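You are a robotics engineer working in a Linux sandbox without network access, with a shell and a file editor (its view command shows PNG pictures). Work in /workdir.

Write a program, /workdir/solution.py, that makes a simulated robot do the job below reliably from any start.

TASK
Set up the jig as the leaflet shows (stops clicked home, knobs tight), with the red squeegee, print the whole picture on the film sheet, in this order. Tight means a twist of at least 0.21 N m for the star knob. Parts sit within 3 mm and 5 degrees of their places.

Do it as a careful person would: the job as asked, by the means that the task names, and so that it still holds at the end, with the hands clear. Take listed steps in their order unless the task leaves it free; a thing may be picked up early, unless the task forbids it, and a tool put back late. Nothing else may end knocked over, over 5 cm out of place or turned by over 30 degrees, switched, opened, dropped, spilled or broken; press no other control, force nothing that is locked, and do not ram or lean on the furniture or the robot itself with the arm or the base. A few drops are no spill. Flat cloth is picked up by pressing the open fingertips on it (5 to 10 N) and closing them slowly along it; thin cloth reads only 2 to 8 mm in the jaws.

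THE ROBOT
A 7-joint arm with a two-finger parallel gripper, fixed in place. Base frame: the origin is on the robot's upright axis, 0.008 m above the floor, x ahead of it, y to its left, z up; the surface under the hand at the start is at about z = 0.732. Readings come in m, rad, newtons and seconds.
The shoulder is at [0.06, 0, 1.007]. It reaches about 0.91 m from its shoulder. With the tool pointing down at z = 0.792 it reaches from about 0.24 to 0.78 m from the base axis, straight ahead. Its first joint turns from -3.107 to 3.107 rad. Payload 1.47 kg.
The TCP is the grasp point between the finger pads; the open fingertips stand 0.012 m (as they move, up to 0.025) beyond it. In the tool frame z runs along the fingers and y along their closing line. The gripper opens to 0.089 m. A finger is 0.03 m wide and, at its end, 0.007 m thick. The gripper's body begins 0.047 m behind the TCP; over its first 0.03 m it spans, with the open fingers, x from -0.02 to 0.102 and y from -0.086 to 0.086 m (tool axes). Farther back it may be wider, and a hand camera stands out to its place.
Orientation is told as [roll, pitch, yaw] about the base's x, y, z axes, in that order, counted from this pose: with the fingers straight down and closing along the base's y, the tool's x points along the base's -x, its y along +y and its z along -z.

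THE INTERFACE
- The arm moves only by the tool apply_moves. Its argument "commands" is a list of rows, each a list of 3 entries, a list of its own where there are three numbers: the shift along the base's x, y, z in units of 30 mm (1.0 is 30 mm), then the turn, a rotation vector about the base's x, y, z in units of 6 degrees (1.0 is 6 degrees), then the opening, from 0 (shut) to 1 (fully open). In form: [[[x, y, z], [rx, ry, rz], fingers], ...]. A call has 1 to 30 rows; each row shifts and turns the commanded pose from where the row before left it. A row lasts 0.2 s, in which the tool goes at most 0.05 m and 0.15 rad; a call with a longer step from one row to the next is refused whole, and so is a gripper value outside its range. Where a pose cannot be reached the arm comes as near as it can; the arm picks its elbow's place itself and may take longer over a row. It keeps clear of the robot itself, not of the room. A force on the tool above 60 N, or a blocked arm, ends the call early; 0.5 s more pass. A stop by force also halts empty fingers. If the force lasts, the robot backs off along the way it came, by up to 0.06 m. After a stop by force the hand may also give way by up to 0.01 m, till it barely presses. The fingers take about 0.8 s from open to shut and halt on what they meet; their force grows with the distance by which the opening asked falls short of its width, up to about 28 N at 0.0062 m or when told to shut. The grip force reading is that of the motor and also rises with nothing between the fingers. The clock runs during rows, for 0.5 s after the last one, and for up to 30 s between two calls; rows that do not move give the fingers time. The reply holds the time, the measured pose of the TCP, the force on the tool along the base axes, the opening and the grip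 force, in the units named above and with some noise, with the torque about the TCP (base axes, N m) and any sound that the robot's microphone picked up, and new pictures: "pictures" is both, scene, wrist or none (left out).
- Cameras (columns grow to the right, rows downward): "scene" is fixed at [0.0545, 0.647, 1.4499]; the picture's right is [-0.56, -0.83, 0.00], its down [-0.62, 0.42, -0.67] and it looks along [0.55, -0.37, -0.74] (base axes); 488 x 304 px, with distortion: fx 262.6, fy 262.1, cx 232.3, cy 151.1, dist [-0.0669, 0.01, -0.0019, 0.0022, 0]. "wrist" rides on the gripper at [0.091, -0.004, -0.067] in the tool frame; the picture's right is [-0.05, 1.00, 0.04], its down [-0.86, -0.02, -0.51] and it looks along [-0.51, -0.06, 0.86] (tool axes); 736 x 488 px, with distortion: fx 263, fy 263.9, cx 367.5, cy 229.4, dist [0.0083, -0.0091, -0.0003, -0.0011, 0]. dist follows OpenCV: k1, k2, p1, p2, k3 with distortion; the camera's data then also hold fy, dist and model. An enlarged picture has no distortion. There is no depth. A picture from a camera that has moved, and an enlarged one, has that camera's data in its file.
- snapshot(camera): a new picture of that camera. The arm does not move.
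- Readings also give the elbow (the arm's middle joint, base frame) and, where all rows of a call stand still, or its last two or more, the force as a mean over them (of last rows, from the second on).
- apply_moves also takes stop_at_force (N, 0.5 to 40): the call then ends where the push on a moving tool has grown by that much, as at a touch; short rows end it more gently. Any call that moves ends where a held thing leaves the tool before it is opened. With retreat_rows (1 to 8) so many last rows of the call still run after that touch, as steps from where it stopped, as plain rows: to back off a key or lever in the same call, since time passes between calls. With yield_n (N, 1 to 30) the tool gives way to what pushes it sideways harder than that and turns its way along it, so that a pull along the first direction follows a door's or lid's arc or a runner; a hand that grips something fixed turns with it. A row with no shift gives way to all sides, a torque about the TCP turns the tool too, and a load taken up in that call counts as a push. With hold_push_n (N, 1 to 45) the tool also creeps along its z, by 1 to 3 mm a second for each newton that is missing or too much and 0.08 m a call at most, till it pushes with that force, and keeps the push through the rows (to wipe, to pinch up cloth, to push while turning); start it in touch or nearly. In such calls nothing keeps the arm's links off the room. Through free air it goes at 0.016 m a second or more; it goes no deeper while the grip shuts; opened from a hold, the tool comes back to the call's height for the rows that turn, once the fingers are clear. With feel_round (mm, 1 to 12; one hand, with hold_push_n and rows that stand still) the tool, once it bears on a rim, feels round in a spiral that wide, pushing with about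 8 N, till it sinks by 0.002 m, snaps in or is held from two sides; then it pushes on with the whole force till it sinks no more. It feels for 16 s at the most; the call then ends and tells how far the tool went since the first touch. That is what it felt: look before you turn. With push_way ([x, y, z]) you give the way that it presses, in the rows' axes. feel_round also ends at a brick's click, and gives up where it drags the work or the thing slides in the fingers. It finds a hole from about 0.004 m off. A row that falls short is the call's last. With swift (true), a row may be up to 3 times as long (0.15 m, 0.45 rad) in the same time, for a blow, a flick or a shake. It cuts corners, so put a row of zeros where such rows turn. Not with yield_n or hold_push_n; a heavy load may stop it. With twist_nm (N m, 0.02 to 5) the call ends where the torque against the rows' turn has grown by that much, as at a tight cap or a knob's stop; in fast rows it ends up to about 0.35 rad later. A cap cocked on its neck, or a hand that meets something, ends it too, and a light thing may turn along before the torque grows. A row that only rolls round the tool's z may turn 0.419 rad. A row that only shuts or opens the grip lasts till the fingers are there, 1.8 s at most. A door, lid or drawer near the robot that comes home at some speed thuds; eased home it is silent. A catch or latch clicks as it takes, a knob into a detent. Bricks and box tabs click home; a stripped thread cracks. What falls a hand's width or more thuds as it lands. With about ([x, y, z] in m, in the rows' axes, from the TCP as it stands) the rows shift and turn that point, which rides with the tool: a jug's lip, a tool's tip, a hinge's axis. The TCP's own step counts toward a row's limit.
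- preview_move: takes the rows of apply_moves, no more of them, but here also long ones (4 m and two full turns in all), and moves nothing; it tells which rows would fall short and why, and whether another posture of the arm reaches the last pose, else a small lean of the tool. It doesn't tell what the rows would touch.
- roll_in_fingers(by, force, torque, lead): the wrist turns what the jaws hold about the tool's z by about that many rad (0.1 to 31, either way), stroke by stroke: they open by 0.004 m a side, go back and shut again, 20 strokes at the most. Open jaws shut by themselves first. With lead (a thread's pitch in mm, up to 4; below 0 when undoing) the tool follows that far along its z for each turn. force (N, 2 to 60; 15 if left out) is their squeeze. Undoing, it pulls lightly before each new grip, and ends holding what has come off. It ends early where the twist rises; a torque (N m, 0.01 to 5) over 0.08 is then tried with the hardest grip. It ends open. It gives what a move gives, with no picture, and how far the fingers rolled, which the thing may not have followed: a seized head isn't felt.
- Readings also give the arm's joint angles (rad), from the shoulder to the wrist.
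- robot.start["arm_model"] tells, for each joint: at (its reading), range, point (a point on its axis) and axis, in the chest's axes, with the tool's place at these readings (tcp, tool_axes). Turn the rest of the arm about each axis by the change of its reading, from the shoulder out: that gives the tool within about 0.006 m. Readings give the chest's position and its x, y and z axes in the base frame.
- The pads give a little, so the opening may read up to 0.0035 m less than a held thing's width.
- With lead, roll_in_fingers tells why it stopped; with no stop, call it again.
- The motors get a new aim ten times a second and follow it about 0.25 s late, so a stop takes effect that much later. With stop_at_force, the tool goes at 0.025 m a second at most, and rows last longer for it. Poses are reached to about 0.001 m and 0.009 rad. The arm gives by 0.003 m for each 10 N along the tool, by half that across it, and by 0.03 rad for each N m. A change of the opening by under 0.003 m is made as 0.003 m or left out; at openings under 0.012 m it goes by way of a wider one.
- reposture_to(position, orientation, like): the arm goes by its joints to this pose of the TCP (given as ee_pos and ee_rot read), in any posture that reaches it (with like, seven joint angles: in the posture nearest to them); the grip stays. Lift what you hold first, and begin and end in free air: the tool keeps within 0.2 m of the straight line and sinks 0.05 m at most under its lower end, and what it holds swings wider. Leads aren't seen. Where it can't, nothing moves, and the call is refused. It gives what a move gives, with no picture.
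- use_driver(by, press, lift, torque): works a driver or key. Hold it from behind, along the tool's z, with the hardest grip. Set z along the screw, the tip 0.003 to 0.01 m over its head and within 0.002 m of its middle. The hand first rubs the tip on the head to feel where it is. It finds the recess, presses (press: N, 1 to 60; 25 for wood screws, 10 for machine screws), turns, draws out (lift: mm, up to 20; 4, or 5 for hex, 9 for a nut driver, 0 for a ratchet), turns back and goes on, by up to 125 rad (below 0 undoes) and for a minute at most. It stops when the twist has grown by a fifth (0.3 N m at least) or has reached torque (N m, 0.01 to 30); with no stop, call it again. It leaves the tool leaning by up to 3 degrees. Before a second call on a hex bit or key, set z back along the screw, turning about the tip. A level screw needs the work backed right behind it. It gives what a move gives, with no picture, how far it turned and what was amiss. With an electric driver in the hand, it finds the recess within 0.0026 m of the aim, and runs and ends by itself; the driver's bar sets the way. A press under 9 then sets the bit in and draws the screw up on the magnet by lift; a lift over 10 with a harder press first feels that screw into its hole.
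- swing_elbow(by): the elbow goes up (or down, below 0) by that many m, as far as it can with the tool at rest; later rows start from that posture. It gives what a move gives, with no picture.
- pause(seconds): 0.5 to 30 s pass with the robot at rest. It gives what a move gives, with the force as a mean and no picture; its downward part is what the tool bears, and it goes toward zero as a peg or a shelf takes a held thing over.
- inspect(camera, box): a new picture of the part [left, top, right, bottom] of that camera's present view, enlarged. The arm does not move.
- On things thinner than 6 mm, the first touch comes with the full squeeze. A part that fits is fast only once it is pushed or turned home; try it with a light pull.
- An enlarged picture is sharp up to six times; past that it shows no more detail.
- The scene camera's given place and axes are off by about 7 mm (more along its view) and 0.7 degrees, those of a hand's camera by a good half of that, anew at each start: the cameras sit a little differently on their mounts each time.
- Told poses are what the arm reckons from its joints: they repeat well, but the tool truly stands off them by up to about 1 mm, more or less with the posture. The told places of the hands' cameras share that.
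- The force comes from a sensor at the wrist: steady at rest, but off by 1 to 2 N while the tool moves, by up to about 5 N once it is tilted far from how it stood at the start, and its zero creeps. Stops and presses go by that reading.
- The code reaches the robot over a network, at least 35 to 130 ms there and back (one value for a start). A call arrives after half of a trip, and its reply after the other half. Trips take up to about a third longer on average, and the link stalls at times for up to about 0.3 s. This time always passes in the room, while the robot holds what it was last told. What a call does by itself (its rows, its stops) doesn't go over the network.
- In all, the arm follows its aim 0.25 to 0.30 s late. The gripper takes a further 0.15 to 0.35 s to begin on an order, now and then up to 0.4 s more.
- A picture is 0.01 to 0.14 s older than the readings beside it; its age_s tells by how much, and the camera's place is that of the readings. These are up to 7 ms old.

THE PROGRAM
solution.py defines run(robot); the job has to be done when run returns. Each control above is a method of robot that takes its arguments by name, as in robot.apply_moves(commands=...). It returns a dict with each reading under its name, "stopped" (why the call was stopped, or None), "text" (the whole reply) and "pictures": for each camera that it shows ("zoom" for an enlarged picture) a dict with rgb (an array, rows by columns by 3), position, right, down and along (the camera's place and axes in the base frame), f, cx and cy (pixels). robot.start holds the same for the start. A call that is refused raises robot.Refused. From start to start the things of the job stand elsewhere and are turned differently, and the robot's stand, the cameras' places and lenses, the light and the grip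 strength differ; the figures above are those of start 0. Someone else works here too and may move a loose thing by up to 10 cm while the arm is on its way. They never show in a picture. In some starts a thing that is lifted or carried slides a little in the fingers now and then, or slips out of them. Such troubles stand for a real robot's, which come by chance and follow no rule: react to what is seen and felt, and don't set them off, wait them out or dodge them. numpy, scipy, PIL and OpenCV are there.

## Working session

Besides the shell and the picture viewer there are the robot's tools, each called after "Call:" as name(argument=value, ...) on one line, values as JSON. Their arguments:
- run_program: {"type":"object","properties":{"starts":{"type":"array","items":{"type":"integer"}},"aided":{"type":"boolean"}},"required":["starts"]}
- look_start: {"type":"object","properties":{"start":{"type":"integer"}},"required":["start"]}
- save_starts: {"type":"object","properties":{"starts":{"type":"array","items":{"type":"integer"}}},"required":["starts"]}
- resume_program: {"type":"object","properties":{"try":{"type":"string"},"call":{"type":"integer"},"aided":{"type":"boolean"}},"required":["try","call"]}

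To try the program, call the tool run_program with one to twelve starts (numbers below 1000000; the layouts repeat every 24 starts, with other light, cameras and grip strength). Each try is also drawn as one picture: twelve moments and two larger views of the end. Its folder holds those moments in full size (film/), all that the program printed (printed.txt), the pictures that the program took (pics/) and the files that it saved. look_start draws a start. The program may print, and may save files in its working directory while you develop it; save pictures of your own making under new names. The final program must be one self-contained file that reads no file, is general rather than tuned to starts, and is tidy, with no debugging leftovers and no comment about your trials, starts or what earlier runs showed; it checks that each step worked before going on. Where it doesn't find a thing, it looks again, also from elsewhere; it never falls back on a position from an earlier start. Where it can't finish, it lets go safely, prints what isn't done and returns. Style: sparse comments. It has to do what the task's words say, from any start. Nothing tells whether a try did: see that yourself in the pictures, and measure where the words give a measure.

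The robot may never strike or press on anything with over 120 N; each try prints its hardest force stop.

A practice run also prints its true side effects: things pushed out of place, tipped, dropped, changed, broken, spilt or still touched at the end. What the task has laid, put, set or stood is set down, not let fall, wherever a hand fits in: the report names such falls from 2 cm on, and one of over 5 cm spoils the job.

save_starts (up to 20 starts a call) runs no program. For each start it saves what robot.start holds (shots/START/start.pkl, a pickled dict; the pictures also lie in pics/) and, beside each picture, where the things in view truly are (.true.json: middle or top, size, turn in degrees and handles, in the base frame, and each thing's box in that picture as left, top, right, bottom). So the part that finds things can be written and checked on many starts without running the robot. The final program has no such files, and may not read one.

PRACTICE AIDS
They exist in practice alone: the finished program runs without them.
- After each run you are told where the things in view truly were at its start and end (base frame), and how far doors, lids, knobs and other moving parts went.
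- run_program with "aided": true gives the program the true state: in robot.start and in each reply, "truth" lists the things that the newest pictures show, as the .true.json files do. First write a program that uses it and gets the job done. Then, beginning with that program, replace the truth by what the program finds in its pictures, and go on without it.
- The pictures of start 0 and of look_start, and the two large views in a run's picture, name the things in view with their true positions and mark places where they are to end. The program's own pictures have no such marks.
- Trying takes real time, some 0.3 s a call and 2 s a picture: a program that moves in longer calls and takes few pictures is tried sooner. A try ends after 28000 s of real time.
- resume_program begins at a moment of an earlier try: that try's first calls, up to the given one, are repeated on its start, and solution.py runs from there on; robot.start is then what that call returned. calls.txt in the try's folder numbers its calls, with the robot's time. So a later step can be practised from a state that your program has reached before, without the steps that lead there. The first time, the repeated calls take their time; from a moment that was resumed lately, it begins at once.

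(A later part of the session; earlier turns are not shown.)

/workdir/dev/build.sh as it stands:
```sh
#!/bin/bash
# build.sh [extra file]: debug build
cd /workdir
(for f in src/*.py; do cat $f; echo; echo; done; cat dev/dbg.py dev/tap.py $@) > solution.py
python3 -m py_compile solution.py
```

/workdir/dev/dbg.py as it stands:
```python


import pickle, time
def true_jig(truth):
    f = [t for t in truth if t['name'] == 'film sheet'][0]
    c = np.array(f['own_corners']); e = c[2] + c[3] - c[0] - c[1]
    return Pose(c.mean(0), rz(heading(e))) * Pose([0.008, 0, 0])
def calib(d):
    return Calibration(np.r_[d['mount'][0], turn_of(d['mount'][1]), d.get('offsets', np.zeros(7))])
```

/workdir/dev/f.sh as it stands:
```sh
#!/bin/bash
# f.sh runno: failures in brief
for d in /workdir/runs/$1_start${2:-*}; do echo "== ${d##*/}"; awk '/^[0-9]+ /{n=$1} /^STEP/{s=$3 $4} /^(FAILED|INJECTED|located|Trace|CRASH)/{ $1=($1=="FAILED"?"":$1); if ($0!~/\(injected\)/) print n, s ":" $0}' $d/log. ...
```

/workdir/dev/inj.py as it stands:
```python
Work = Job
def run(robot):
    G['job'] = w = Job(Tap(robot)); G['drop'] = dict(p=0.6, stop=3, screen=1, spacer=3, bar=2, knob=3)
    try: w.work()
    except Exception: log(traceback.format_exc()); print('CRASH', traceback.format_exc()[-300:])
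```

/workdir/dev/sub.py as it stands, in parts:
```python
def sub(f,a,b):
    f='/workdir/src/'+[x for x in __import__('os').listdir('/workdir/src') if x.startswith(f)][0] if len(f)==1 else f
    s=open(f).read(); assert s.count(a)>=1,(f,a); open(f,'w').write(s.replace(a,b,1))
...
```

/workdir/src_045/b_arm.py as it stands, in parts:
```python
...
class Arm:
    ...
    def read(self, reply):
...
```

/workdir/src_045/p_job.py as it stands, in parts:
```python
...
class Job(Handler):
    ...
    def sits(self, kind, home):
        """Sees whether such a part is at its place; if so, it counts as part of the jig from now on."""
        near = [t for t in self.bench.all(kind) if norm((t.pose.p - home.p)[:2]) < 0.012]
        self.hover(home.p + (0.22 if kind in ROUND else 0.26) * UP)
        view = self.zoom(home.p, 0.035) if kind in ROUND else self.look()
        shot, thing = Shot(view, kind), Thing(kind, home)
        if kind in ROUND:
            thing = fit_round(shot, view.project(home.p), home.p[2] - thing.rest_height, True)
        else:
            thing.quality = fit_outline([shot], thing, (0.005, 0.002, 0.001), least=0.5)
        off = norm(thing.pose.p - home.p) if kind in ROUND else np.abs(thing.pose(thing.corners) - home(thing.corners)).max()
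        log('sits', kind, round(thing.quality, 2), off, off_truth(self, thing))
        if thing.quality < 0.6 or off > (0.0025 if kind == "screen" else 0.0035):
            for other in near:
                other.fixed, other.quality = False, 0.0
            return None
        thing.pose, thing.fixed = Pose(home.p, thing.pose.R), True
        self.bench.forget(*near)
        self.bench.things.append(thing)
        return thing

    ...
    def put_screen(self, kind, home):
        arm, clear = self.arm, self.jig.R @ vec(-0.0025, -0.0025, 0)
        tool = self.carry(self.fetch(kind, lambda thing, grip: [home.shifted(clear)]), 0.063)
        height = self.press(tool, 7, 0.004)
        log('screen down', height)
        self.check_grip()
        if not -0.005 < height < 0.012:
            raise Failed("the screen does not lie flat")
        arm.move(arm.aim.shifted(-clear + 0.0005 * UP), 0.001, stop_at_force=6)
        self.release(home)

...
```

```bash
cd /workdir && grep -h "^sits screen" runs/04*/log.txt | awk '{printf "%s/%.4f ", $3, $4}'; echo; grep -h "^screen down" runs/04*/log.txt | awk '{printf "%.4f ", $3}'; echo; grep -h "^stroke" runs/046*/log.txt | awk '{printf "%.1f/%.1f ", $2,$3}'; echo; grep -h "^bare" runs/046*/log.txt | awk '{printf "%.2f ", $2}'; echo; grep -h "^knob top" runs/046*/log.txt | awk '{printf "%.4f ", $3}'; echo; grep -h "snap" runs/046*/log.txt | grep -v snapshot | sed -E 's/ r \[[^]]*\]//; s/ T \[[^]]*\]//; s/ q \[[^]]*\]//' | cut -c1-170
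```

```text
1.0/0.0005 1.0/0.0006 1.0/0.0015 1.0/0.0014 1.0/0.0014 1.0/0.0014 1.0/0.0009 1.0/0.0010 1.0/0.0012 1.0/0.0010 0.71/0.0054 1.0/0.0013 1.0/0.0010 0.68/0.0074 1.0/0.0016 1.0/0.0014 1.0/0.0023 1.0/0.0007 1.0/0.0008 1.0/0.0008 1.0/0.0009 1.0/0.0005 1.0/0.0007 1.0/0.0012 1.0/0.0012 1.0/0.0014 1.0/0.0013 1.0/0.0005 1.0/0.0006 0.75/0.0071 1.0/0.0011 1.0/0.0011 
-0.0044 -0.0037 -0.0000 -0.0006 -0.0007 0.0002 -0.0006 -0.0004 -0.0009 -0.0007 -0.0006 -0.0009 -0.0023 -0.0003 -0.0061 -0.0008 
14.1/15.1 13.1/12.7 12.0/13.6 12.0/12.8 14.0/12.4 14.9/14.5 13.4/14.6 13.3/13.9 12.1/13.9 12.5/13.7 13.5/13.1 13.7/12.9 
0.76 0.41 0.77 0.39 0.78 0.41 0.71 0.36 0.71 0.35 0.76 0.38 
-0.0005 -0.0006 -0.0005 -0.0004 -0.0005 -0.0003 -0.0004 -0.0007 -0.0007 -0.0005 -0.0004 -0.0007 -0.0008 -0.0001 -0.0007 -0.0004 -0.0006 -0.0007 -0.0006 -0.0004 -0.0006 -0.0006 -0.0006 -0.0005 
78 134s fit_stop/press  command=16 stop_at=15 p [153.6  60.3  45.3] F [-0.5 -0.3  0.5] w0.0 g22.6 heard: snap stopped in row 15: the force on the tool changed by as much 
130 236s fit_stop/push  command=3 hold_pu=20 push_wa=[0, 0, -1] p [153.8 -59.6  45.3] F [-9.8  0.1 18.4] w0.0 g22.0 mean force: [-4.84, -5.46, 15.58] heard: snap
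166 293s fit_stop/push  command=3 hold_pu=20 push_wa=[0, 0, -1] p [  0.5 123.2  45.3] F [-8.3 -3.1 19. ] w0.0 g22.0 mean force: [-2.87, -6.94, 17.2] heard: snap
61 snap PIC i0061
62 snap/scene_zoom PIC i0062
118 257s fit_stop/press  command=16 stop_at=15 p [153.4  60.5  45.6] F [-1.4  0.1  1.8] w0.0 g21.9 heard: snap stopped in row 16: the force on the tool changed by as much
193 422s fit_stop/press  command=16 stop_at=15 p [153.4 -60.2  45.3] F [-1.7  0.   1.6] w0.0 g22.0 heard: snap stopped in row 15: the force on the tool changed by as much
247 520s fit_stop/press  command=16 stop_at=15 p [  0.2 122.8  45.5] F [-1.7 -0.6  1.1] w0.0 g22.2 heard: snap stopped in row 14: the force on the tool changed by as much
104 187s fit_stop/push  command=3 hold_pu=45 push_wa=[0, 0, -1] p [152.2  59.5  45.5] F [-2.6 -0.6  3.8] w0.0 g21.9 mean force: [-1.92, -3.51, 42.03] heard: snap stops so
147 258s fit_stop/push  command=3 hold_pu=45 push_wa=[0, 0, -1] p [152.4 -60.2  45.2] F [-5.1 -0.9 43.1] w0.0 g22.4 mean force: [-3.09, -3.37, 41.79] heard: snap stops so
204 357s fit_stop/push  command=3 hold_pu=45 push_wa=[0, 0, -1] p [ -0.7 122.6  44.9] F [-4.7 -3.2 44.5] w0.0 g22.4 mean force: [-1.46, -4.26, 42.51] heard: snap stops so
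98 184s fit_stop/press  command=16 stop_at=15 p [153.3  59.8  45.1] F [-0.8 -0.3  0.9] w0.0 g21.4 heard: snap stopped in row 15: the force on the tool changed by as much 
133 242s fit_stop/press  command=16 stop_at=15 p [153.3 -60.7  45.2] F [-0.7  0.   0.5] w0.0 g23.2 heard: snap stopped in row 14: the force on the tool changed by as much
168 302s fit_stop/press  command=16 stop_at=15 p [  0.1 123.1  45.4] F [-1.  -0.5  1.5] w0.0 g20.6 heard: snap stopped in row 15: the force on the tool changed by as much
248 snap PIC i0248
249 snap/scene_zoom PIC i0249
79 139s fit_stop/press  command=16 stop_at=15 p [153.2  60.2  45.3] F [-0.6 -0.6  1.2] w0.0 g22.6 heard: snap stopped in row 15: the force on the tool changed by as much 
130 225s fit_stop/press  command=16 stop_at=15 p [153.5 -59.6  45.3] F [-0.5 -0.7  1.1] w0.0 g22.1 heard: snap stopped in row 16: the force on the tool changed by as much
165 284s fit_stop/press  command=16 stop_at=15 p [ -0.2 123.2  45.3] F [-0.3 -1.1  1. ] w0.0 g21.8 heard: snap stopped in row 14: the force on the tool changed by as much
101 178s fit_stop/push  command=4 hold_pu=25 push_wa=[0, 0, -1] p [153.4  60.1  45.2] F [-6.4 -1.5 22.7] w0.0 g21.7 mean force: [-3.37, -5.31, 22.46] heard: snap
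158 289s fit_stop/push  command=3 hold_pu=35 push_wa=[0, 0, -1] p [152.5 -60.2  45. ] F [-5.6  0.3 33. ] w0.0 g21.8 mean force: [-3.87, -3.63, 32.87] heard: snap
213 400s fit_stop/push  command=3 hold_pu=20 push_wa=[0, 0, -1] p [  0.9 123.7  45.3] F [-7.6 -2.1 18.8] w0.0 g22.1 mean force: [-2.4, -4.65, 14.98] heard: snap
237 snap PIC i0237
238 snap/scene_zoom PIC i0238
309 snap PIC i0309
310 snap/scene_zoom PIC i0310
```

```bash
cd /workdir && cat dev/sub.py && cat > /tmp/e.py <<'EOF'
exec(open('dev/sub.py').read())
sub('p','''        if thing.quality < 0.6 or off > (0.0025 if kind == "screen" else 0.0035):''','''        least, most = (0.85, 0.0025) if kind == "screen" else (0.6, 0.0035)
        if thing.quality < least or off > most:''')
sub('p','if not -0.005 < height < 0.012:','if not -0.0085 < height < 0.012:')
EOF
python3 /tmp/e.py && sed -i 's/knob=3)/knob=3, squeegee=1)/' dev/inj.py && dev/build.sh dev/inj.py
```

```text
def sub(f,a,b):
    f='/workdir/src/'+[x for x in __import__('os').listdir('/workdir/src') if x.startswith(f)][0] if len(f)==1 else f
    s=open(f).read(); assert s.count(a)>=1,(f,a); open(f,'w').write(s.replace(a,b,1))
def redef(f,name,new):
    import re,os
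    f='/workdir/src/'+[x for x in os.listdir('/workdir/src') if x.startswith(f)][0]
    L=open(f).read().split('\n'); i=[k for k,l in enumerate(L) if re.match(rf' *(def|class) {name}[(:]',l)][0]; ind=len(L[i])-len(L[i].lstrip()); j=i+1
    while j<len(L) and (not L[j].strip() or len(L[j])-len(L[j].lstrip())>ind): j+=1
    while not L[j-1].strip(): j-=1
    open(f,'w').write('\n'.join(L[:i]+(new.strip('\n').split('\n') if new else [])+L[j+(not new):]))
```

Call:
run_program(starts=[51,55,104,108], aided=true)

```text
start 51: the program ran to its end; ended at 2564 s after 1140 calls; force stops 0; side effects: none; picture: runs/047_start51/film.png
truly, at the start (base frame, m): teal printing screen middle [0.118, 0.649, 0.749], turned 120.0 degrees; brass spacer middle [0.534, 0.103, 0.75], turned -16.0 degrees; brass spacer middle [0.409, 0.151, 0.75], turned 72.0 degrees; brass spacer middle [0.434, 0.076, 0.75], turned -125.0 degrees; brass spacer middle [0.567, 0.258, 0.75], turned -38.0 degrees; clamp bar middle [0.592, 0.046, 0.741], turned -50.0 degrees; clamp bar middle [0.726, 0.01, 0.741], turned 128.0 degrees; register stop middle [0.58, 0.289, 0.744], turned -95.0 degrees; register stop middle [0.557, 0.422, 0.744], turned 68.0 degrees; star knob middle [0.52, 0.321, 0.749], turned -103.0 degrees; star knob middle [0.739, 0.189, 0.749], turned 104.0 degrees; star knob middle [0.406, 0.203, 0.749], turned 123.0 degrees; star knob middle [0.476, 0.175, 0.749], turned 2.0 degrees; red squeegee middle [0.645, 0.285, 0.793], turned -45.0 degrees; film sheet middle [0.324, 0.387, 0.754], its own corners [[0.186, 0.368, 0.754], [0.308, 0.248, 0.754], [0.462, 0.405, 0.754], [0.341, 0.525, 0.754]], 100% lying open
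truly, at the end (base frame, m): teal printing screen middle [0.329, 0.392, 0.769], turned -44.0 degrees; clamp bar middle [0.421, 0.304, 0.785], turned -44.0 degrees; clamp bar middle [0.239, 0.482, 0.785], turned 135.0 degrees; register stop middle [0.395, 0.544, 0.765], turned 159.0 degrees; register stop middle [0.48, 0.46, 0.765], turned 104.0 degrees; star knob middle [0.299, 0.542, 0.803], turned 47.0 degrees; star knob middle [0.361, 0.243, 0.803], turned -75.0 degrees; star knob middle [0.18, 0.421, 0.803], turned 14.0 degrees; star knob middle [0.48, 0.364, 0.803], turned 98.0 degrees; red squeegee middle [0.645, 0.286, 0.793], turned 136.0 degrees; film sheet middle [0.324, 0.387, 0.754], its own corners [[0.186, 0.368, 0.754], [0.308, 0.248, 0.754], [0.462, 0.405, 0.754], [0.341, 0.525, 0.754]], 100% lying open; leaflet middle [0.617, 0.643, 0.859], turned -49.0 degrees
The jig is set up and the picture is printed.

start 55: the program ran to its end; ended at 2457 s after 1053 calls; force stops 0; side effects: none; picture: runs/047_start55/film.png
truly, at the start (base frame, m): teal printing screen middle [0.198, 0.696, 0.745], turned 118.0 degrees; brass spacer middle [0.646, 0.14, 0.746], turned -58.0 degrees; brass spacer middle [0.685, 0.385, 0.746], turned 111.0 degrees; brass spacer middle [0.532, 0.076, 0.746], turned 137.0 degrees; brass spacer middle [0.537, 0.275, 0.746], turned -93.0 degrees; clamp bar middle [0.663, 0.049, 0.737], turned -35.0 degrees; clamp bar middle [0.79, 0.061, 0.737], turned -45.0 degrees; register stop middle [0.444, 0.092, 0.74], turned -156.0 degrees; register stop middle [0.582, 0.09, 0.74], turned -81.0 degrees; register stop middle [0.207, 0.311, 0.74], turned 143.0 degrees; star knob middle [0.574, 0.308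, 0.745], turned 96.0 degrees; star knob middle [0.56, 0.172, 0.745], turned 79.0 degrees; star knob middle [0.814, 0.27, 0.745], turned 111.0 degrees; star knob middle [0.464, 0.186, 0.745], turned 106.0 degrees; red squeegee middle [0.692, 0.273, 0.789], turned -44.0 degrees; film sheet middle [0.37, 0.372, 0.75], its own corners [[0.233, 0.352, 0.75], [0.355, 0.234, 0.75], [0.508, 0.392, 0.75], [0.386, 0.51, 0.75]], 100% lying open
truly, at the end (base frame, m): teal printing screen middle [0.375, 0.378, 0.765], turned -45.0 degrees; brass spacer middle [0.409, 0.228, 0.764], turned -103.0 degrees; brass spacer middle [0.527, 0.35, 0.764], turned 93.0 degrees; clamp bar middle [0.284, 0.467, 0.781], turned -44.0 degrees; clamp bar middle [0.467, 0.289, 0.781], turned -44.0 degrees; register stop middle [0.44, 0.53, 0.761], turned 137.0 degrees; register stop middle [0.526, 0.446, 0.761], turned -91.0 degrees; star knob middle [0.226, 0.405, 0.799], turned 48.0 degrees; star knob middle [0.526, 0.35, 0.799], turned 78.0 degrees; star knob middle [0.408, 0.228, 0.799], turned -137.0 degrees; star knob middle [0.344, 0.527, 0.799], turned 165.0 degrees; red squeegee middle [0.692, 0.274, 0.789], turned 136.0 degrees; film sheet middle [0.37, 0.37, 0.75], its own corners [[0.233, 0.349, 0.75], [0.356, 0.232, 0.75], [0.507, 0.392, 0.75], [0.384, 0.509, 0.75]], 100% lying open
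The jig is set up and the picture is printed.

start 104: the program ran to its end; ended at 2944 s after 1668 calls; force stops 0; side effects: pj bar1 was dropped, not set down; picture: runs/047_start104/film.png
truly, at the start (base frame, m): teal printing screen middle [0.157, 0.604, 0.762], turned -10.0 degrees; brass spacer middle [0.503, 0.119, 0.763], turned 90.0 degrees; brass spacer middle [0.492, 0.174, 0.763], turned 7.0 degrees; brass spacer middle [0.588, 0.163, 0.763], turned -83.0 degrees; brass spacer middle [0.623, 0.226, 0.763], turned -149.0 degrees; clamp bar middle [0.647, 0.063, 0.754], turned -51.0 degrees; clamp bar middle [0.725, 0.008, 0.754], turned -68.0 degrees; register stop middle [0.663, 0.233, 0.757], turned -154.0 degrees; register stop middle [0.803, -0.035, 0.757], turned 97.0 degrees; register stop middle [0.53, 0.203, 0.757], turned -69.0 degrees; star knob middle [0.604, 0.422, 0.762], turned -73.0 degrees; star knob middle [0.594, 0.471, 0.762], turned -173.0 degrees; star knob middle [0.732, 0.312, 0.762], turned 147.0 degrees; star knob middle [0.404, 0.105, 0.762], turned 53.0 degrees; red squeegee middle [0.712, 0.241, 0.806], turned -45.0 degrees; film sheet middle [0.391, 0.343, 0.767], its own corners [[0.253, 0.324, 0.767], [0.374, 0.205, 0.767], [0.529, 0.362, 0.767], [0.407, 0.481, 0.767]], 100% lying open
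truly, at the end (base frame, m): 
Not done (no way to take the bar): bar 2, screen at its stops, knob 1, knob 2, knob 3, knob 4, print

start 108: the program ran to its end; ended at 3677 s after 1980 calls; force stops 0; side effects: none; picture: runs/047_start108/film.png
truly, at the start (base frame, m): teal printing screen middle [0.399, 0.47, 0.758], turned -85.0 degrees; brass spacer middle [0.417, -0.184, 0.759], turned 38.0 degrees; brass spacer middle [0.547, -0.053, 0.759], turned 115.0 degrees; brass spacer middle [0.649, -0.067, 0.759], turned -138.0 degrees; brass spacer middle [0.467, -0.15, 0.759], turned 77.0 degrees; clamp bar middle [0.448, -0.271, 0.75], turned -93.0 degrees; clamp bar middle [0.47, -0.408, 0.75], turned 107.0 degrees; register stop middle [0.279, 0.17, 0.753], turned 132.0 degrees; register stop middle [0.332, -0.209, 0.753], turned -35.0 degrees; register stop middle [0.529, -0.193, 0.753], turned 118.0 degrees; star knob middle [0.386, -0.138, 0.758], turned 90.0 degrees; star knob middle [0.342, -0.081, 0.758], turned -15.0 degrees; star knob middle [0.736, -0.054, 0.758], turned 171.0 degrees; star knob middle [0.457, -0.109, 0.758], turned 144.0 degrees; red squeegee middle [0.618, -0.162, 0.802], turned -86.0 degrees; film sheet middle [0.444, 0.127, 0.764], its own corners [[0.328, 0.204, 0.764], [0.34, 0.034, 0.764], [0.56, 0.05, 0.764], [0.548, 0.219, 0.764]], 100% lying open
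truly, at the end (base frame, m): teal printing screen middle [0.452, 0.127, 0.778], turned -86.0 degrees; brass spacer middle [0.528, 0.261, 0.777], turned -92.0 degrees; brass spacer middle [0.547, 0.006, 0.777], turned 25.0 degrees; clamp bar middle [0.443, 0.254, 0.795], turned -86.0 degrees; clamp bar middle [0.462, 0.001, 0.795], turned 94.0 degrees; register stop middle [0.601, 0.198, 0.774], turned -84.0 degrees; register stop middle [0.609, 0.078, 0.774], turned 63.0 degrees; star knob middle [0.376, -0.005, 0.812], turned 119.0 degrees; star knob middle [0.546, 0.007, 0.812], turned -60.0 degrees; star knob middle [0.358, 0.248, 0.812], turned -31.0 degrees; star knob middle [0.528, 0.26, 0.812], turned 151.0 degrees; red squeegee middle [0.649, 0.138, 0.774], turned -86.0 degrees; film sheet middle [0.444, 0.127, 0.764], its own corners [[0.328, 0.204, 0.764], [0.34, 0.034, 0.764], [0.56, 0.05, 0.764], [0.548, 0.219, 0.764]], 100% lying open; leaflet middle [0.792, 0.244, 0.884], turned -80.0 degrees
Not done (no way to take the squeegee): print
```

```bash
cd /workdir && dev/f.sh 047 | cut -c1-2600
```

```text
== 047_start104
66 stop1:INJ (+2) | 298 screen:INJ | 324 screen:located screen 1.0 5 [ 35. 301. 5.] [-0.03 -0.05 1. ]  [ 0.7 -0.2 0. ] tilt 3 | 381 spacer2:INJ (+2) | 563 bar2:INJ | 589 bar2:located bar 0.77 5 [ -6. -184. -8.] [-0. -0.29 0.96]  [ 0.3 -0.1 -4.7] tilt 180 | 638 bar2:located bar 0.76 5 [ -5. -183. -12.] [-0. -0.02 1. ] | 667 bar2:located bar 0.84 5 [ -6. -183. -12.] [-0. -0.03 1. ]  [ 0.2 -1. -0.8] tilt 180 | 677 bar2: no way to take the bar | 703 bar2:located bar 0.77 5 [ -6. -184. -9.] [-0. -0.28 0.96] | 732 bar2:located bar 0.84 5 [ -5. -183. -12.] [0. 0.03 1. ] | 761 bar2:located bar 0.78 5 [ -6. -185. -9.] [-0. -0.26 0.97] | 790 bar2:located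 bar 0.83 5 [ -5. -184. -12.] [-0. -0.02 1. ] | 800 bar2: no way to take the bar | 826 bar2:located bar 0.78 5 [ -6. -185. -9.] [-0. -0.24 0.97] | 855 bar2:located bar 0.82 5 [ -6. -184. -12.] [-0. -0.04 1. ] | 884 bar2:located bar 0.82 5 [ -5. -184. -12.] [0. 0.03 1. ]  [ 0. -1.1 -1.2] tilt 180 | 913 bar2:located bar 0.84 5 [ -5. -185. -12.] [-0. -0.05 1. ] | 923 bar2: no way to take the bar | 949 bar2:located bar 0.8 5 [ -5. -185. -12.] [-0. -0.06 1. ] | 978 bar2:located bar 0.8 5 [ -6. -185. -13.] [-0. -0.04 1. ]  [ 0.2 -0.8 -0.7] tilt 180 | 1007 bar2:located bar 0.76 5 [ -5. -185. -12.] [-0. -0.03 1. ] | 1036 bar2:located bar 0.79 5 [ -5. -185. -12.] [-0. -0.04 1. ] | 1046 bar2: no way to take the bar | 1072 bar2:located bar 0.81 5 [ -5. -185. -12.] [0. 0.04 1. ] | 1101 bar2:located bar 0.86 5 [ -5. -186. -12.] [-0. -0.05 1. ] | 1130 bar2:located bar 0.83 5 [ -5. -186. -12.] [-0. -0.05 1. ] | 1159 bar2:located bar 0.73 5 [ -5. -187. -8.] [-0.01 0.2 0.98] | 1169 bar2: no way to take the bar | 1195 bar2:located bar 0.87 5 [ -5. -187. -12.] [-0. -0.03 1. ] | 1224 bar2:located bar 0.85 5 [ -5. -187. -12.] [-0. -0.04 1. ]  [-0.4 -1.1 -1.1] tilt 180 | 1253 bar2:located bar 0.87 5 [ -5. -188. -12.] [-0. -0.02 1. ] | 1282 bar2:located bar 0.81 5 [ -5. -188. -13.] [-0. -0.02 1. ]  [ 0.5 -1.3 -0.6] tilt 180 | 1292 bar2: no way to take the bar | 1318 bar2:located bar 0.88 5 [ -5. -188. -12.] [ 0. -0.01 1. ]  [ 0.3 -0.7 -0.9] tilt 180 | 1347 bar2:located bar 0.79 5 [ -5. -189. -12.] [ 0. -0.02 1. ] | 1376 bar2:located bar 0.79 5 [ -5. -189. -12.] [-0. -0.03 1. ] | 1405 bar2:located bar 0.77 5 [ -5. -189. -12.] [ 0. -0.01 1. ] | 1415 bar2: no way to take the bar | 1441 bar2:located bar 0.85 5 [ -5. -189. -13.] [-0. -0.01 1. ] | 1470 bar2:located bar 0.86 5 [ -5. -189. -13.] [ 0.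 -0.01 1. ] | 1499 bar2:located bar 0.88 5 [ -5. -190. -12.] [-0. -0.02 1. ] | 1528 bar2:located bar 0.87 5 [ -5. -190. -13.] [-0. 0.02 1. ]  [ 0.1 
== 047_start108
63 stop1:INJ (+2) | 301 screen:INJ | 327 screen:located screen 1.0 5 [ 13. 210. 33.] [ 0. -0.34 0.94]  [ 0.2 0.4 -0.9] tilt 20 | 427 spacer4:INJ (+2) | 647 knob2:INJ (+2) | 889 print:INJ | 915 print:located squeegee 0.92 5 [187. -4. 13.] [ 0.9 -0. -0.43]  [ 0.4 0.2 -0. ] tilt 155 | 944 print:located squeegee 0.89 5 [187. -4. 13.] [ 0.9 -0. -0.43]  [ 0.1 0.1 -0.2] tilt 155 | 973 print:located squeegee 0.91 5 [187. -4. 13.] [ 0.9 -0. -0.43]  [-0.1 0.2 -0.3] tilt 155 | 1002 print:located squeegee 0.89 5 [188. -4. 13.] [ 0.9 -0. -0.43]  [-0.3 0.3 -0.1] tilt 155 | 1012 print: no way to take the squeegee | 1035 print:located squeegee 0.9 5 [188. -4. 13.] [ 0.9 -0. -0.43]  [-0.5 0. -0.1] tilt 155 | 1064 print:located squeegee 0.92 5 [188. -4. 12.] [ 0.91 -0. -0.42]  [0.1 0.2 0.3] tilt 155 | 1093 print:located squeegee 0.83 5 [189. -4. 12.] [ 0.91 -0. -0.42]  [-0.4 0.2 0.4] tilt 155 | 1122 print:located squeegee 0.91 5 [189. -4. 12.] [ 0.91 -0. -0.42]  [-0.6 0.2 0.4] tilt 155 | 1132 print: no way to take the squeegee | 1155 print:located squeegee 0.84 5 [189. -4. 12.] [ 0.91 -0. -0.42]  [0. 0. 0.3] tilt 156 | 1184 print:located squeegee 0.91 5 [190. -4. 12.] [ 0.91 -0. -0.42]  [-0.5 0.1 0.5] tilt 156 | 1213 print:located squeegee 0.84 5 [190. -4. 12.] [ 0.91 -0. -0.41]  [ 0.2 0. -0.4] tilt 156 | 1242 print:located squeegee 0.91 5 [191. -4. 12.] [ 0.91 -0. -0.41]  [-0.3 -0.1 -0.2] tilt 156 | 1252 print: no way to take the squeegee | 1275 print:located squeegee 0.92 5 [191. -4. 12.] [ 0.91 -0. -0.41]  [-0.6 -0. -0.1] tilt 156 | 1304 print:located squeegee 0.89 5 [191. -4. 11.] [ 0.91 -0. -0.41]  [ 0.1 -0.2 0.1] tilt 156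 | 1333 print:located squeegee 0.9 5 [191. -4. 12.] [ 0.92 -0.01 -0.4 ]  [-0.1 0.8 -0.3] tilt 156 | 1362 print:located squeegee 0.92 5 [192. -4. 12.] [ 0.92 -0. -0.4 ]  [-0.7 0.7 -0.1] tilt 157 | 1372 print: no way to take the squeegee | 1395 print:located squeegee 0.91 5 [192. -4. 11.] [ 0.92 -0.01 -0.4 ]  [-0.1 0.7 0.1] tilt 157 | 1424 print:located squeegee 0.89 5 [193. -4. 11.] [ 0.92 -0. -0.4 ]  [-0.4 0.8 0.3] tilt 157 | 1453 print:located squeegee 0.87 5 [193. -4. 11.] [ 0.92 -0. -0.39]  [-0.6 0.7 0.3] tilt 157 | 1482 print:located squeegee 0.92 5 [193. -4. 11.] [ 0.92 -0.01 -0.39]  [0.1 0.7 0.3] tilt 157 | 1492 print: no way to take the squeegee | 1515 print:located squeegee 0.91 5 [193. -4. 11.] [ 0.92 -0. -0.39]  [0. 0.6 0.5] tilt 157 | 1544 print:located squeegee 0.9 5 [194. -4. 11.] [ 0.92 -0. -0.39]  [-0.3 0.6 0.4] tilt 157 | 1573 print:located squeegee 0.92 5 [194. -4. 11.] [ 0.92 -0. -0.39]  [-0.6 0.5 0.3] tilt 157 | 1602 print:located
== 047_start51
64 stop1:INJ (+2) | 281 screen:INJ | 307 screen:located screen 1.0 5 [ 26. 221. 32.] [-0.26 -0. 0.97]  [-0.4 0.4 -0.6] tilt 15 | 343 spacer1:INJ (+2) | 543 bar1:INJ | 569 bar1:located bar 0.89 5 [ 54. -182. -13.] [-0. -0.01 1. ] | 600 bar1:INJ | 626 bar1:located bar 0.9 5 [ 86. -398. -13.] [ 0. -0.02 1. ] | 661 bar2:INJ | 694 bar2:located bar 0.93 5 [ 54. -182. -13.] [-0. -0.01 1. ]  [ 0.6 -0. -0.3] tilt 0 | 705 bar2:INJ | 748 bar2:located bar 0.84 5 [ 53. -205. -13.] [0. 0.01 1. ]  [-0.2 -0.1 -0.3] tilt 0 | 801 knob1:INJ | 1056 print:INJ | 1082 print:located squeegee 0.8 5 [ 52. -18. 28.] [ 0.99 -0.16 -0.02]  [ 0.1 0.6 -0.7] tilt 9
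== 047_start55
118 stop2:INJ (+2) | 289 screen:INJ | 315 screen:located screen 0.96 5 [155. 271. 7.] [-0.04 0.03 1. ]  [ 0.4 -1.2 0.2] tilt 3 | 355 spacer1:INJ (+1) | 427 spacer2:INJ | 551 bar1:INJ | 577 bar1:located bar 0.71 5 [50. -8. 23.] [-0.13 -0.02 0.99]  [ 0.5 -1.5 0.7] tilt 7 | 591 bar1:INJ | 617 bar1:located bar 0.7 5 [39. 41. 22.] [0.12 0.03 0.99]  [-0.1 -1.8 0.4] tilt 7 | 716 knob2:INJ (+1) | 862 knob4:INJ | 967 print:INJ | 993 print:located squeegee 0.88 5 [ 61. -270. -7.] [ 1. 0. -0.01]  [ 0. -1. 0.5] tilt 0
```

```bash
cd /workdir && dev/c.sh 047_start104 590 614 170; echo; dev/c.sh 047_start108 916 926 170; cat src/i_grip.py src/h_hand.py; python3 dev/pp.py 047 2 560 104:678-679 108:1013-1014
```

```text
590 978s sits/hover/travel/glide reposture_to p [-52.2 -111.1 195.5] F [-1. -0.4 -0.7] w88.8 g0.0
591 979s sits/hover/travel/climb n2 p [-52. -111.2 195.2] F [-1.1 -0.3 -0.7] w88.8 g0.1
sits bar 0.0 0.0 T jig [-5.3 -57.1 -45.7] tilt 180
593 980s put_bar/find/look_down/hover/travel/glide reposture_to p [-55.7 -162.8 173.6] F [-1.1 -0.5 -1.] w88.8 g0.1
594 981s put_bar/find/look_down/hover/travel/climb n2 p [-55.8 -162.4 173.9] F [-1.1 -0.2 -0.8] w88.8 g0.1 
fit bar 0.88 1.0 [-0.4 -0. 0.] 0.0 T jig [0.6 -0.4 -4.7] tilt 180
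597 992s put_bar/make_room/make_room/take/travel/glide reposture_to p [-169. -176.7 51.6] F [-0.6 0. -0.2] w88.8 g0.1
598 994s put_bar/make_room/make_room/take/travel/jaws n1 p [-169.2 -176.5 51.4] F [-0.7 -0.1 -0.5] w43.2 g0.2 
599 995s put_bar/make_room/make_room/take/travel/climb n2 p [-169.2 -176.5 51.4] F [-0.8 0. -0.3] w43.2 g0.0 
fit knob 0.98 1.0 [-0.4 0.4 0.] 0.0 T jig [0.2 -0.5 -0.2] tilt 0
601 998s put_bar/make_room/make_room/take n9 stop_at=6 p [-168.8 -176.5 13.5] F [-0.8 -0.1 -0.5] w43.2 g0.1
602 999s put_bar/make_room/make_room/take/jaws n1 p [-168.9 -176.4 13.6] F [-0.9 -0.1 -0.4] w28.8 g28.0 
603 1001s put_bar/make_room/make_room/set_down/carry/travel/climb n3 p [-169.1 -176.3 58.] F [-0.6 0.1 -0.7] w28.8 g27.7
604 1003s put_bar/make_room/make_room/set_down/carry/travel/glide reposture_to p [-94.6 -300.3 59.1] F [-0.7 0.3 -0.6] w28.8 g27.5
605 1004s put_bar/make_room/make_room/set_down/carry/travel/climb n2 p [-95.2 -299.8 43.7] F [-0.8 0. -0.6] w28.8 g28.3
606 1007s put_bar/make_room/make_room/set_down/press n13 stop_at=4 p [-94.4 -300.6 13.5] F [-0.9 0.1 0.] w28.8 g28.0 stopped in row 13: FORCE
607 1008s put_bar/make_room/make_room/set_down/release/jaws n1 p [-94.5 -300.6 13.5] F [-0.8 0.1 -0.5] w37.7 g0.1 
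608 1010s put_bar/make_room/make_room/set_down/release/rise n6 p [-95.4 -299.8 58.6] F [-1.1 0.3 -0.4] w37.7 g0.0 
609 1012s put_bar/find/look_down/hover/travel/glide reposture_to p [-42.5 -129.3 174.4] F [-1.3 0.4 -0.9] w37.7 g0.1
610 1015s put_bar/find/look_down/hover/travel/jaws n1 p [-43.1 -128.5 174.1] F [-1.3 0.2 -1.] w88.8 g0.1 
611 1016s put_bar/find/look_down/hover/travel/climb n2 p [-43. -128.6 174.1] F [-1.3 0.2 -0.8] w88.8 g0.1 
fit bar 0.85 1.0 [-0.2 -0.1 0.] 0.0 T jig [0.8 -0.4 -4.7] tilt 180
614 1026s put_bar/make_room/drag/poke/travel/glide reposture_to p [-106. -184.5 73.8] F [-0.8 0.4 -0.3] w88.8 g0.2

916 2156s find/look_down/hover/travel/glide reposture_to p [131.4 -13.9 199.2] F [0.1 -0.9 0.9] w88.8 g0.1
917 2157s find/look_down/hover/travel/climb n2 p [130.7 -13.3 198.8] F [0.4 -0.6 0.4] w88.8 g0.0 
fit squeegee 1.0 1.0 [-0.1 0. 0.] 0.0 T jig [0.5 0.2 -0.] tilt 155
920 2159s make_room/drag/poke/travel/glide reposture_to p [187. -3.8 84.4] F [0.6 -0.6 0.9] w88.8 g0.0
921 2161s make_room/drag/poke/travel/jaws n1 p [187. -3.9 84.3] F [0.4 -0.4 0.8] w0.0 g22.5 
922 2162s make_room/drag/poke/travel/climb n2 p [187. -3.9 84.3] F [0.5 -0.7 0.7] w0.0 g22.2 
923 2166s make_room/drag/press n14 stop_at=4 p [187. -4.3 58.5] F [0.1 -0.8 0.8] w0.0 g22.6
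924 2168s make_room/drag/push n11 hold_pu=5 p [212.5 -4.2 44.4] F [0.4 -0.6 3.9] w0.0 g22.2 
925 2170s make_room/drag/rise n5 p [212.3 -4.2 82.5] F [0.3 -0.7 0.9] w0.0 g22.4 
926 2172s find/search/views_from/look_down/hover/travel/glide reposture_to p [155.8 -12.9 206.2] F [0.1 -0.5 0.9] w0.0 g22.7
LEANS = (0, 0.25, -0.25, 0.5, -0.5, 0.8)


class Grip:
    """A way to hold a thing: `hold` is its pose in the tool frame, `axes` how it is to stand from this grip."""

    def __init__(self, thing, tool, width, cost, rough=False):
        self.hold, self.width, self.rough = tool.inv() * thing.pose, width, rough
        self.cost = cost + sum(np.exp(-4 * norm(turn_of(tool.R @ bad.T)) ** 2) for bad in thing.bad_grips)
        self.opening = width + 0.014
        self.axes = upright(thing.pose.R)

    def tool(self, pose):
        return pose * self.hold.inv()


def plain_grips(thing):
    """Grips from above, with the hand leaning more or less about its closing line."""
    if thing.kind not in ROUND:
        thing = copy.copy(thing)
        thing.pose = Pose(thing.pose.p, upright(thing.pose.R))
    pose, both = thing.pose, vec(0, np.pi)
    if thing.kind == "screen":
        ways = [(pose([0, y, 0.001]), pose.yaw + both, 0.025, 0.009, (0, -0.015, 0.015, -0.03, 0.03), 0) for y in (-0.1025, 0.1025)]
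        ways.append((pose([-0.1325, 0, 0.001]), pose.yaw + both + np.pi / 2, 0.025, 0.009, (0,), 0.5))
    elif thing.kind == "bar":
        ways = [(pose.p, pose.yaw + both, 0.04, 0.003, (0, -0.01, 0.01, -0.02, 0.02, -0.035, 0.035, -0.055, 0.055), 0)]
    elif thing.kind == "squeegee":
        ways = [(pose([0, 0, 0.033]), pose.yaw + both + np.pi / 2, 0.022, 0.016, (0,), 0)]
    elif thing.lying:
        radius, height = ROUND[thing.kind]
        yaws = heading(pose.R[:, 2]) + both
        ways = [(pose.p, yaws, 2 * radius, thing.rest_height - 0.0023, (0, -0.006, 0.006, -0.011, 0.011), 0),
                (pose.p, yaws + np.pi / 2, height, thing.rest_height - 0.003, (0, -0.006, 0.006, -0.011, 0.011), 0.3)]
    elif thing.kind == "knob" and thing.upside_down:
        ways = [(pose.p + 0.005 * UP, pose.yaw + np.arange(0.5, 6) * np.pi / 3, 0.018, 0.007, (0,), 0)]
    elif thing.kind == "knob":
        ways = [(pose([0, 0, 0.008]), pose.yaw + np.arange(6) * np.pi / 3, 0.029, 0.014, (0,), 0)]
    else:
        radius, height = ROUND[thing.kind]
        ways = [(pose.p + (height / 2 - 0.008) * UP, np.arange(12) * np.pi / 6, 2 * radius, 0.008, (0, -0.008, 0.008), 0)]
    return [Grip(thing, pinch(point, yaw, lean, width, below, aside), width, cost + abs(lean) + 25 * abs(aside))
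            for point, yaws, width, below, asides, cost in ways for yaw in yaws for aside in asides for lean in LEANS]


def raising_grips(thing):
    """Slanting grips on a lying part, from which a quarter turn of the wrist stands it up."""
    radius, height = ROUND[thing.kind]
    pose, grips = thing.pose, []
    for end in (1, -1) if thing.kind == "spacer" else (1,):
        point, yaw = pose([0, 0, end * (height / 2 - 0.0045)]), heading(end * pose.R[:, 2])
        below = min(point[2] - pose.p[2] + thing.rest_height - 0.0012, 0.011)
        for flip, lean, cost in ((0, 1.0, 0), (0, 0.87, 0.2), (np.pi, -0.52, 0.3)):
            width = np.ptp(pose(thing.corners) @ level(yaw + np.pi / 2))
            grips.append(Grip(thing, pinch(point, yaw + flip, lean, width, below), width, cost))
            grips[-1].axes = upright(pose.R, end * UP)
    return grips


def toppling_grips(thing):
    """Slanting grips on an upturned part, from which a quarter turn of the wrist lays it on its side."""
    width, below, aside = (0.018, 0.007, -0.010) if thing.kind == "knob" else (0.016, 0.013, -0.0135)
    grips = []
    for yaw in thing.pose.yaw + np.arange(0.5, 6) * np.pi / 3:
        tool = pinch(thing.pose.p + 0.005 * UP, yaw, -0.55, width, below, aside)
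        grips.append(Grip(thing, tool, width, 0))
        grips[-1].axes = turn(np.pi / 2 * tool.R[:, 1]) @ thing.pose.R
    return grips


def upending_grips(thing):
    """Slanting grips across the handle of a squeegee on its side, from which a quarter turn of the wrist sets it on end."""
    thing, grips = copy.copy(thing), []
    thing.pose = pose = Pose(thing.pose.p, upright(thing.pose.R, [np.sign(thing.pose.R[2, 0]), 0, 0]))
    for end, lean, along in itertools.product((1, -1), (0.8, 1.0, 0.65), (0, 0.02, -0.02)):
        tool = pinch(pose([0, along, 0.0135]) + 0.011 * UP, heading(end * pose.R[:, 1]), lean, 0.071, 0.007)
        grips.append(Grip(thing, tool, 0.071, abs(lean - 0.8) + 20 * abs(along)))
        grips[-1].axes = upright(pose.R, [0, end, 0])
    return grips


def rough_grip(thing, yaw, lean, tilt, aside, depth):
    """A grip askew, good only for getting a part out of a tight place; the last three run from -1 to 1."""
    point = thing.pose.p
    if thing.kind == "bar":
        yaw -= wrap(yaw - thing.pose.yaw, np.pi)
        below, sideways, along = 0.003, 0.0, 0.095 * aside
    else:
        sideways, along = 0.4 * tilt, 0.012 * aside
        below = np.interp(depth, (-1, 1), (0.003, thing.rest_height - 0.0015) if thing.lying else (0.005, 0.009))
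        point = point if thing.lying else point + (thing.rest_height - 0.004) * UP
    width = np.ptp(thing.pose(thing.corners) @ level(yaw + np.pi / 2))
    tool = Pose(point, turn(sideways * level(yaw))) * pinch(np.zeros(3), yaw, lean, width, below, along)
    askew = abs(np.sin(2 * (yaw - heading(thing.pose.R[:, 2])))) if thing.lying else 0.0
    return Grip(thing, tool, width, 0.3 * (abs(lean) + tilt ** 2 + aside ** 2 + askew) + 0.2 * (1 - depth), True)


def working_grips(thing):
    """The grips from which the thing can go to its place."""
    if thing.upside_down or thing.lying and thing.kind in ("spacer", "knob"):
        return []
    return raising_grips(thing) if thing.lying and thing.kind == "stop" else plain_grips(thing)


def righting_grips(thing):
    """The grips from which a thing that has no working grip can be set down so that it has one, or is nearer to that."""
    if thing.kind == "squeegee":
        return upending_grips(thing) if abs(thing.pose.R[2, 0]) > 0.5 else []
    return toppling_grips(thing) if thing.upside_down else [] if working_grips(thing) else raising_grips(thing)


def upright(R, own=UP):
    """These axes, turned the shortest way till this direction in them points up."""
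    return turn(unit(np.cross(R @ own, UP)) * np.arccos(np.clip(R[2] @ own, -1, 1))) @ R
def skin(near, far, gap):
    """Points on the surface between two rectangles across the tool's z, each as ((x0, x1), (y0, y1), z)."""
    low, high = (np.array([[r[0][k], r[1][k], r[2]] for r in (near, far)]) for k in (0, 1))
    spans = np.r_[np.abs(high - low).max(0)[:2], max(norm(low[1] - low[0]), norm(high[1] - high[0]))]
    s = np.stack(np.meshgrid(*[np.linspace(0, 1, int(span / gap) + 2) for span in spans]), -1).reshape(-1, 3)
    s = s[np.any((s == 0) | (s == 1), 1)]
    low, high = (ends[0] + s[:, 2:] * (ends[1] - ends[0]) for ends in (low, high))
    return low + s * (high - low)


class Hand:
    """The hand as points in the tool frame; the fourth column is the room that each should be given."""

    def __init__(self, bracket):
        def roomy(points, room):
            return np.c_[points, np.full(len(points), room)]

        def both(x, y):
            return (-x, x), (-y, y)

        body = np.r_[skin((*both(0.025, 0.05), -0.047), (*both(0.038, 0.05), -0.153), 0.008),
                     skin(((-0.056, -0.03), (-0.018, 0.018), -0.081), ((-0.056, -0.03), (-0.018, 0.018), -0.12), 0.008),
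                     bracket(skin((*both(0.014, 0.014), 0), (*both(0.014, 0.014), -0.028), 0.007))]
        stalk = np.linspace([0.035, 0, -0.12], bracket([0, 0, -0.014]), 12)
        wrist = rings((40, -155), (56, -168), (45, -185), (48, -205), (48, -225), (48, -245), (48, -265), (35, -290), sides=24)
        self.rigid = np.r_[roomy(body, 0.005), roomy(stalk, 0.014), roomy(wrist, 0.012)]
        self.known = {}

    def points(self, width):
        width = round(width, 3)
        if width not in self.known:
            tip, h = tip_reach(width), width / 2
            pad, back = ((-0.0155, 0.0155), (h, h + 0.007)), ((-0.009, 0.009), (h, h + 0.0145))
            finger = np.r_[skin(((-0.013, 0.013), pad[1], tip), (*pad, tip - 0.0025), 0.003),
                           skin((*pad, tip - 0.0025), (*pad, tip - 0.041), 0.004),
                           skin((*back, tip - 0.008), (*back, tip - 0.041), 0.005)]
            knee = h + 0.052 - 0.22 * h
            links = np.r_[skin(((-0.015, 0.015), (h + 0.002, h + 0.016), tip - 0.041),
                               ((-0.015, 0.015), (0.014 + 0.45 * h, 0.03 + 0.65 * h), -0.047), 0.006),
                          skin(((-0.007, 0.007), (h + 0.005, h + 0.018), tip - 0.045),
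                               ((-0.007, 0.007), (h + 0.02, knee), tip - 0.072), 0.006),
                          skin(((-0.007, 0.007), (0.04, knee), tip - 0.072), ((-0.007, 0.007), (0.04, knee), tip - 0.09), 0.008)]
            side = np.r_[np.c_[finger, np.zeros(len(finger))], np.c_[links, np.full(len(links), 0.002)]]
            self.known[width] = np.r_[side, side * [1, -1, 1, 1], self.rigid]
        return self.known[width]


def pinch(point, yaw, lean, width, below, aside=0.0):
    """The tool's pose that has the point amid the pads, with their lowest corner that far below it."""
    R, slant = tool_axes(yaw, lean), max(abs(lean), 1e-6)
    forward = level(yaw) if lean <= 0 else -level(yaw)
    front = min(below / np.tan(slant), 0.031 / np.cos(slant) - below * np.tan(slant))
    corner = point - below * UP - forward * (front - below * np.tan(slant)) / 2
    return Pose(corner + aside * level(yaw) - R @ vec(-0.0155 if lean > 0 else 0.0155, 0, tip_reach(width)), R)
```

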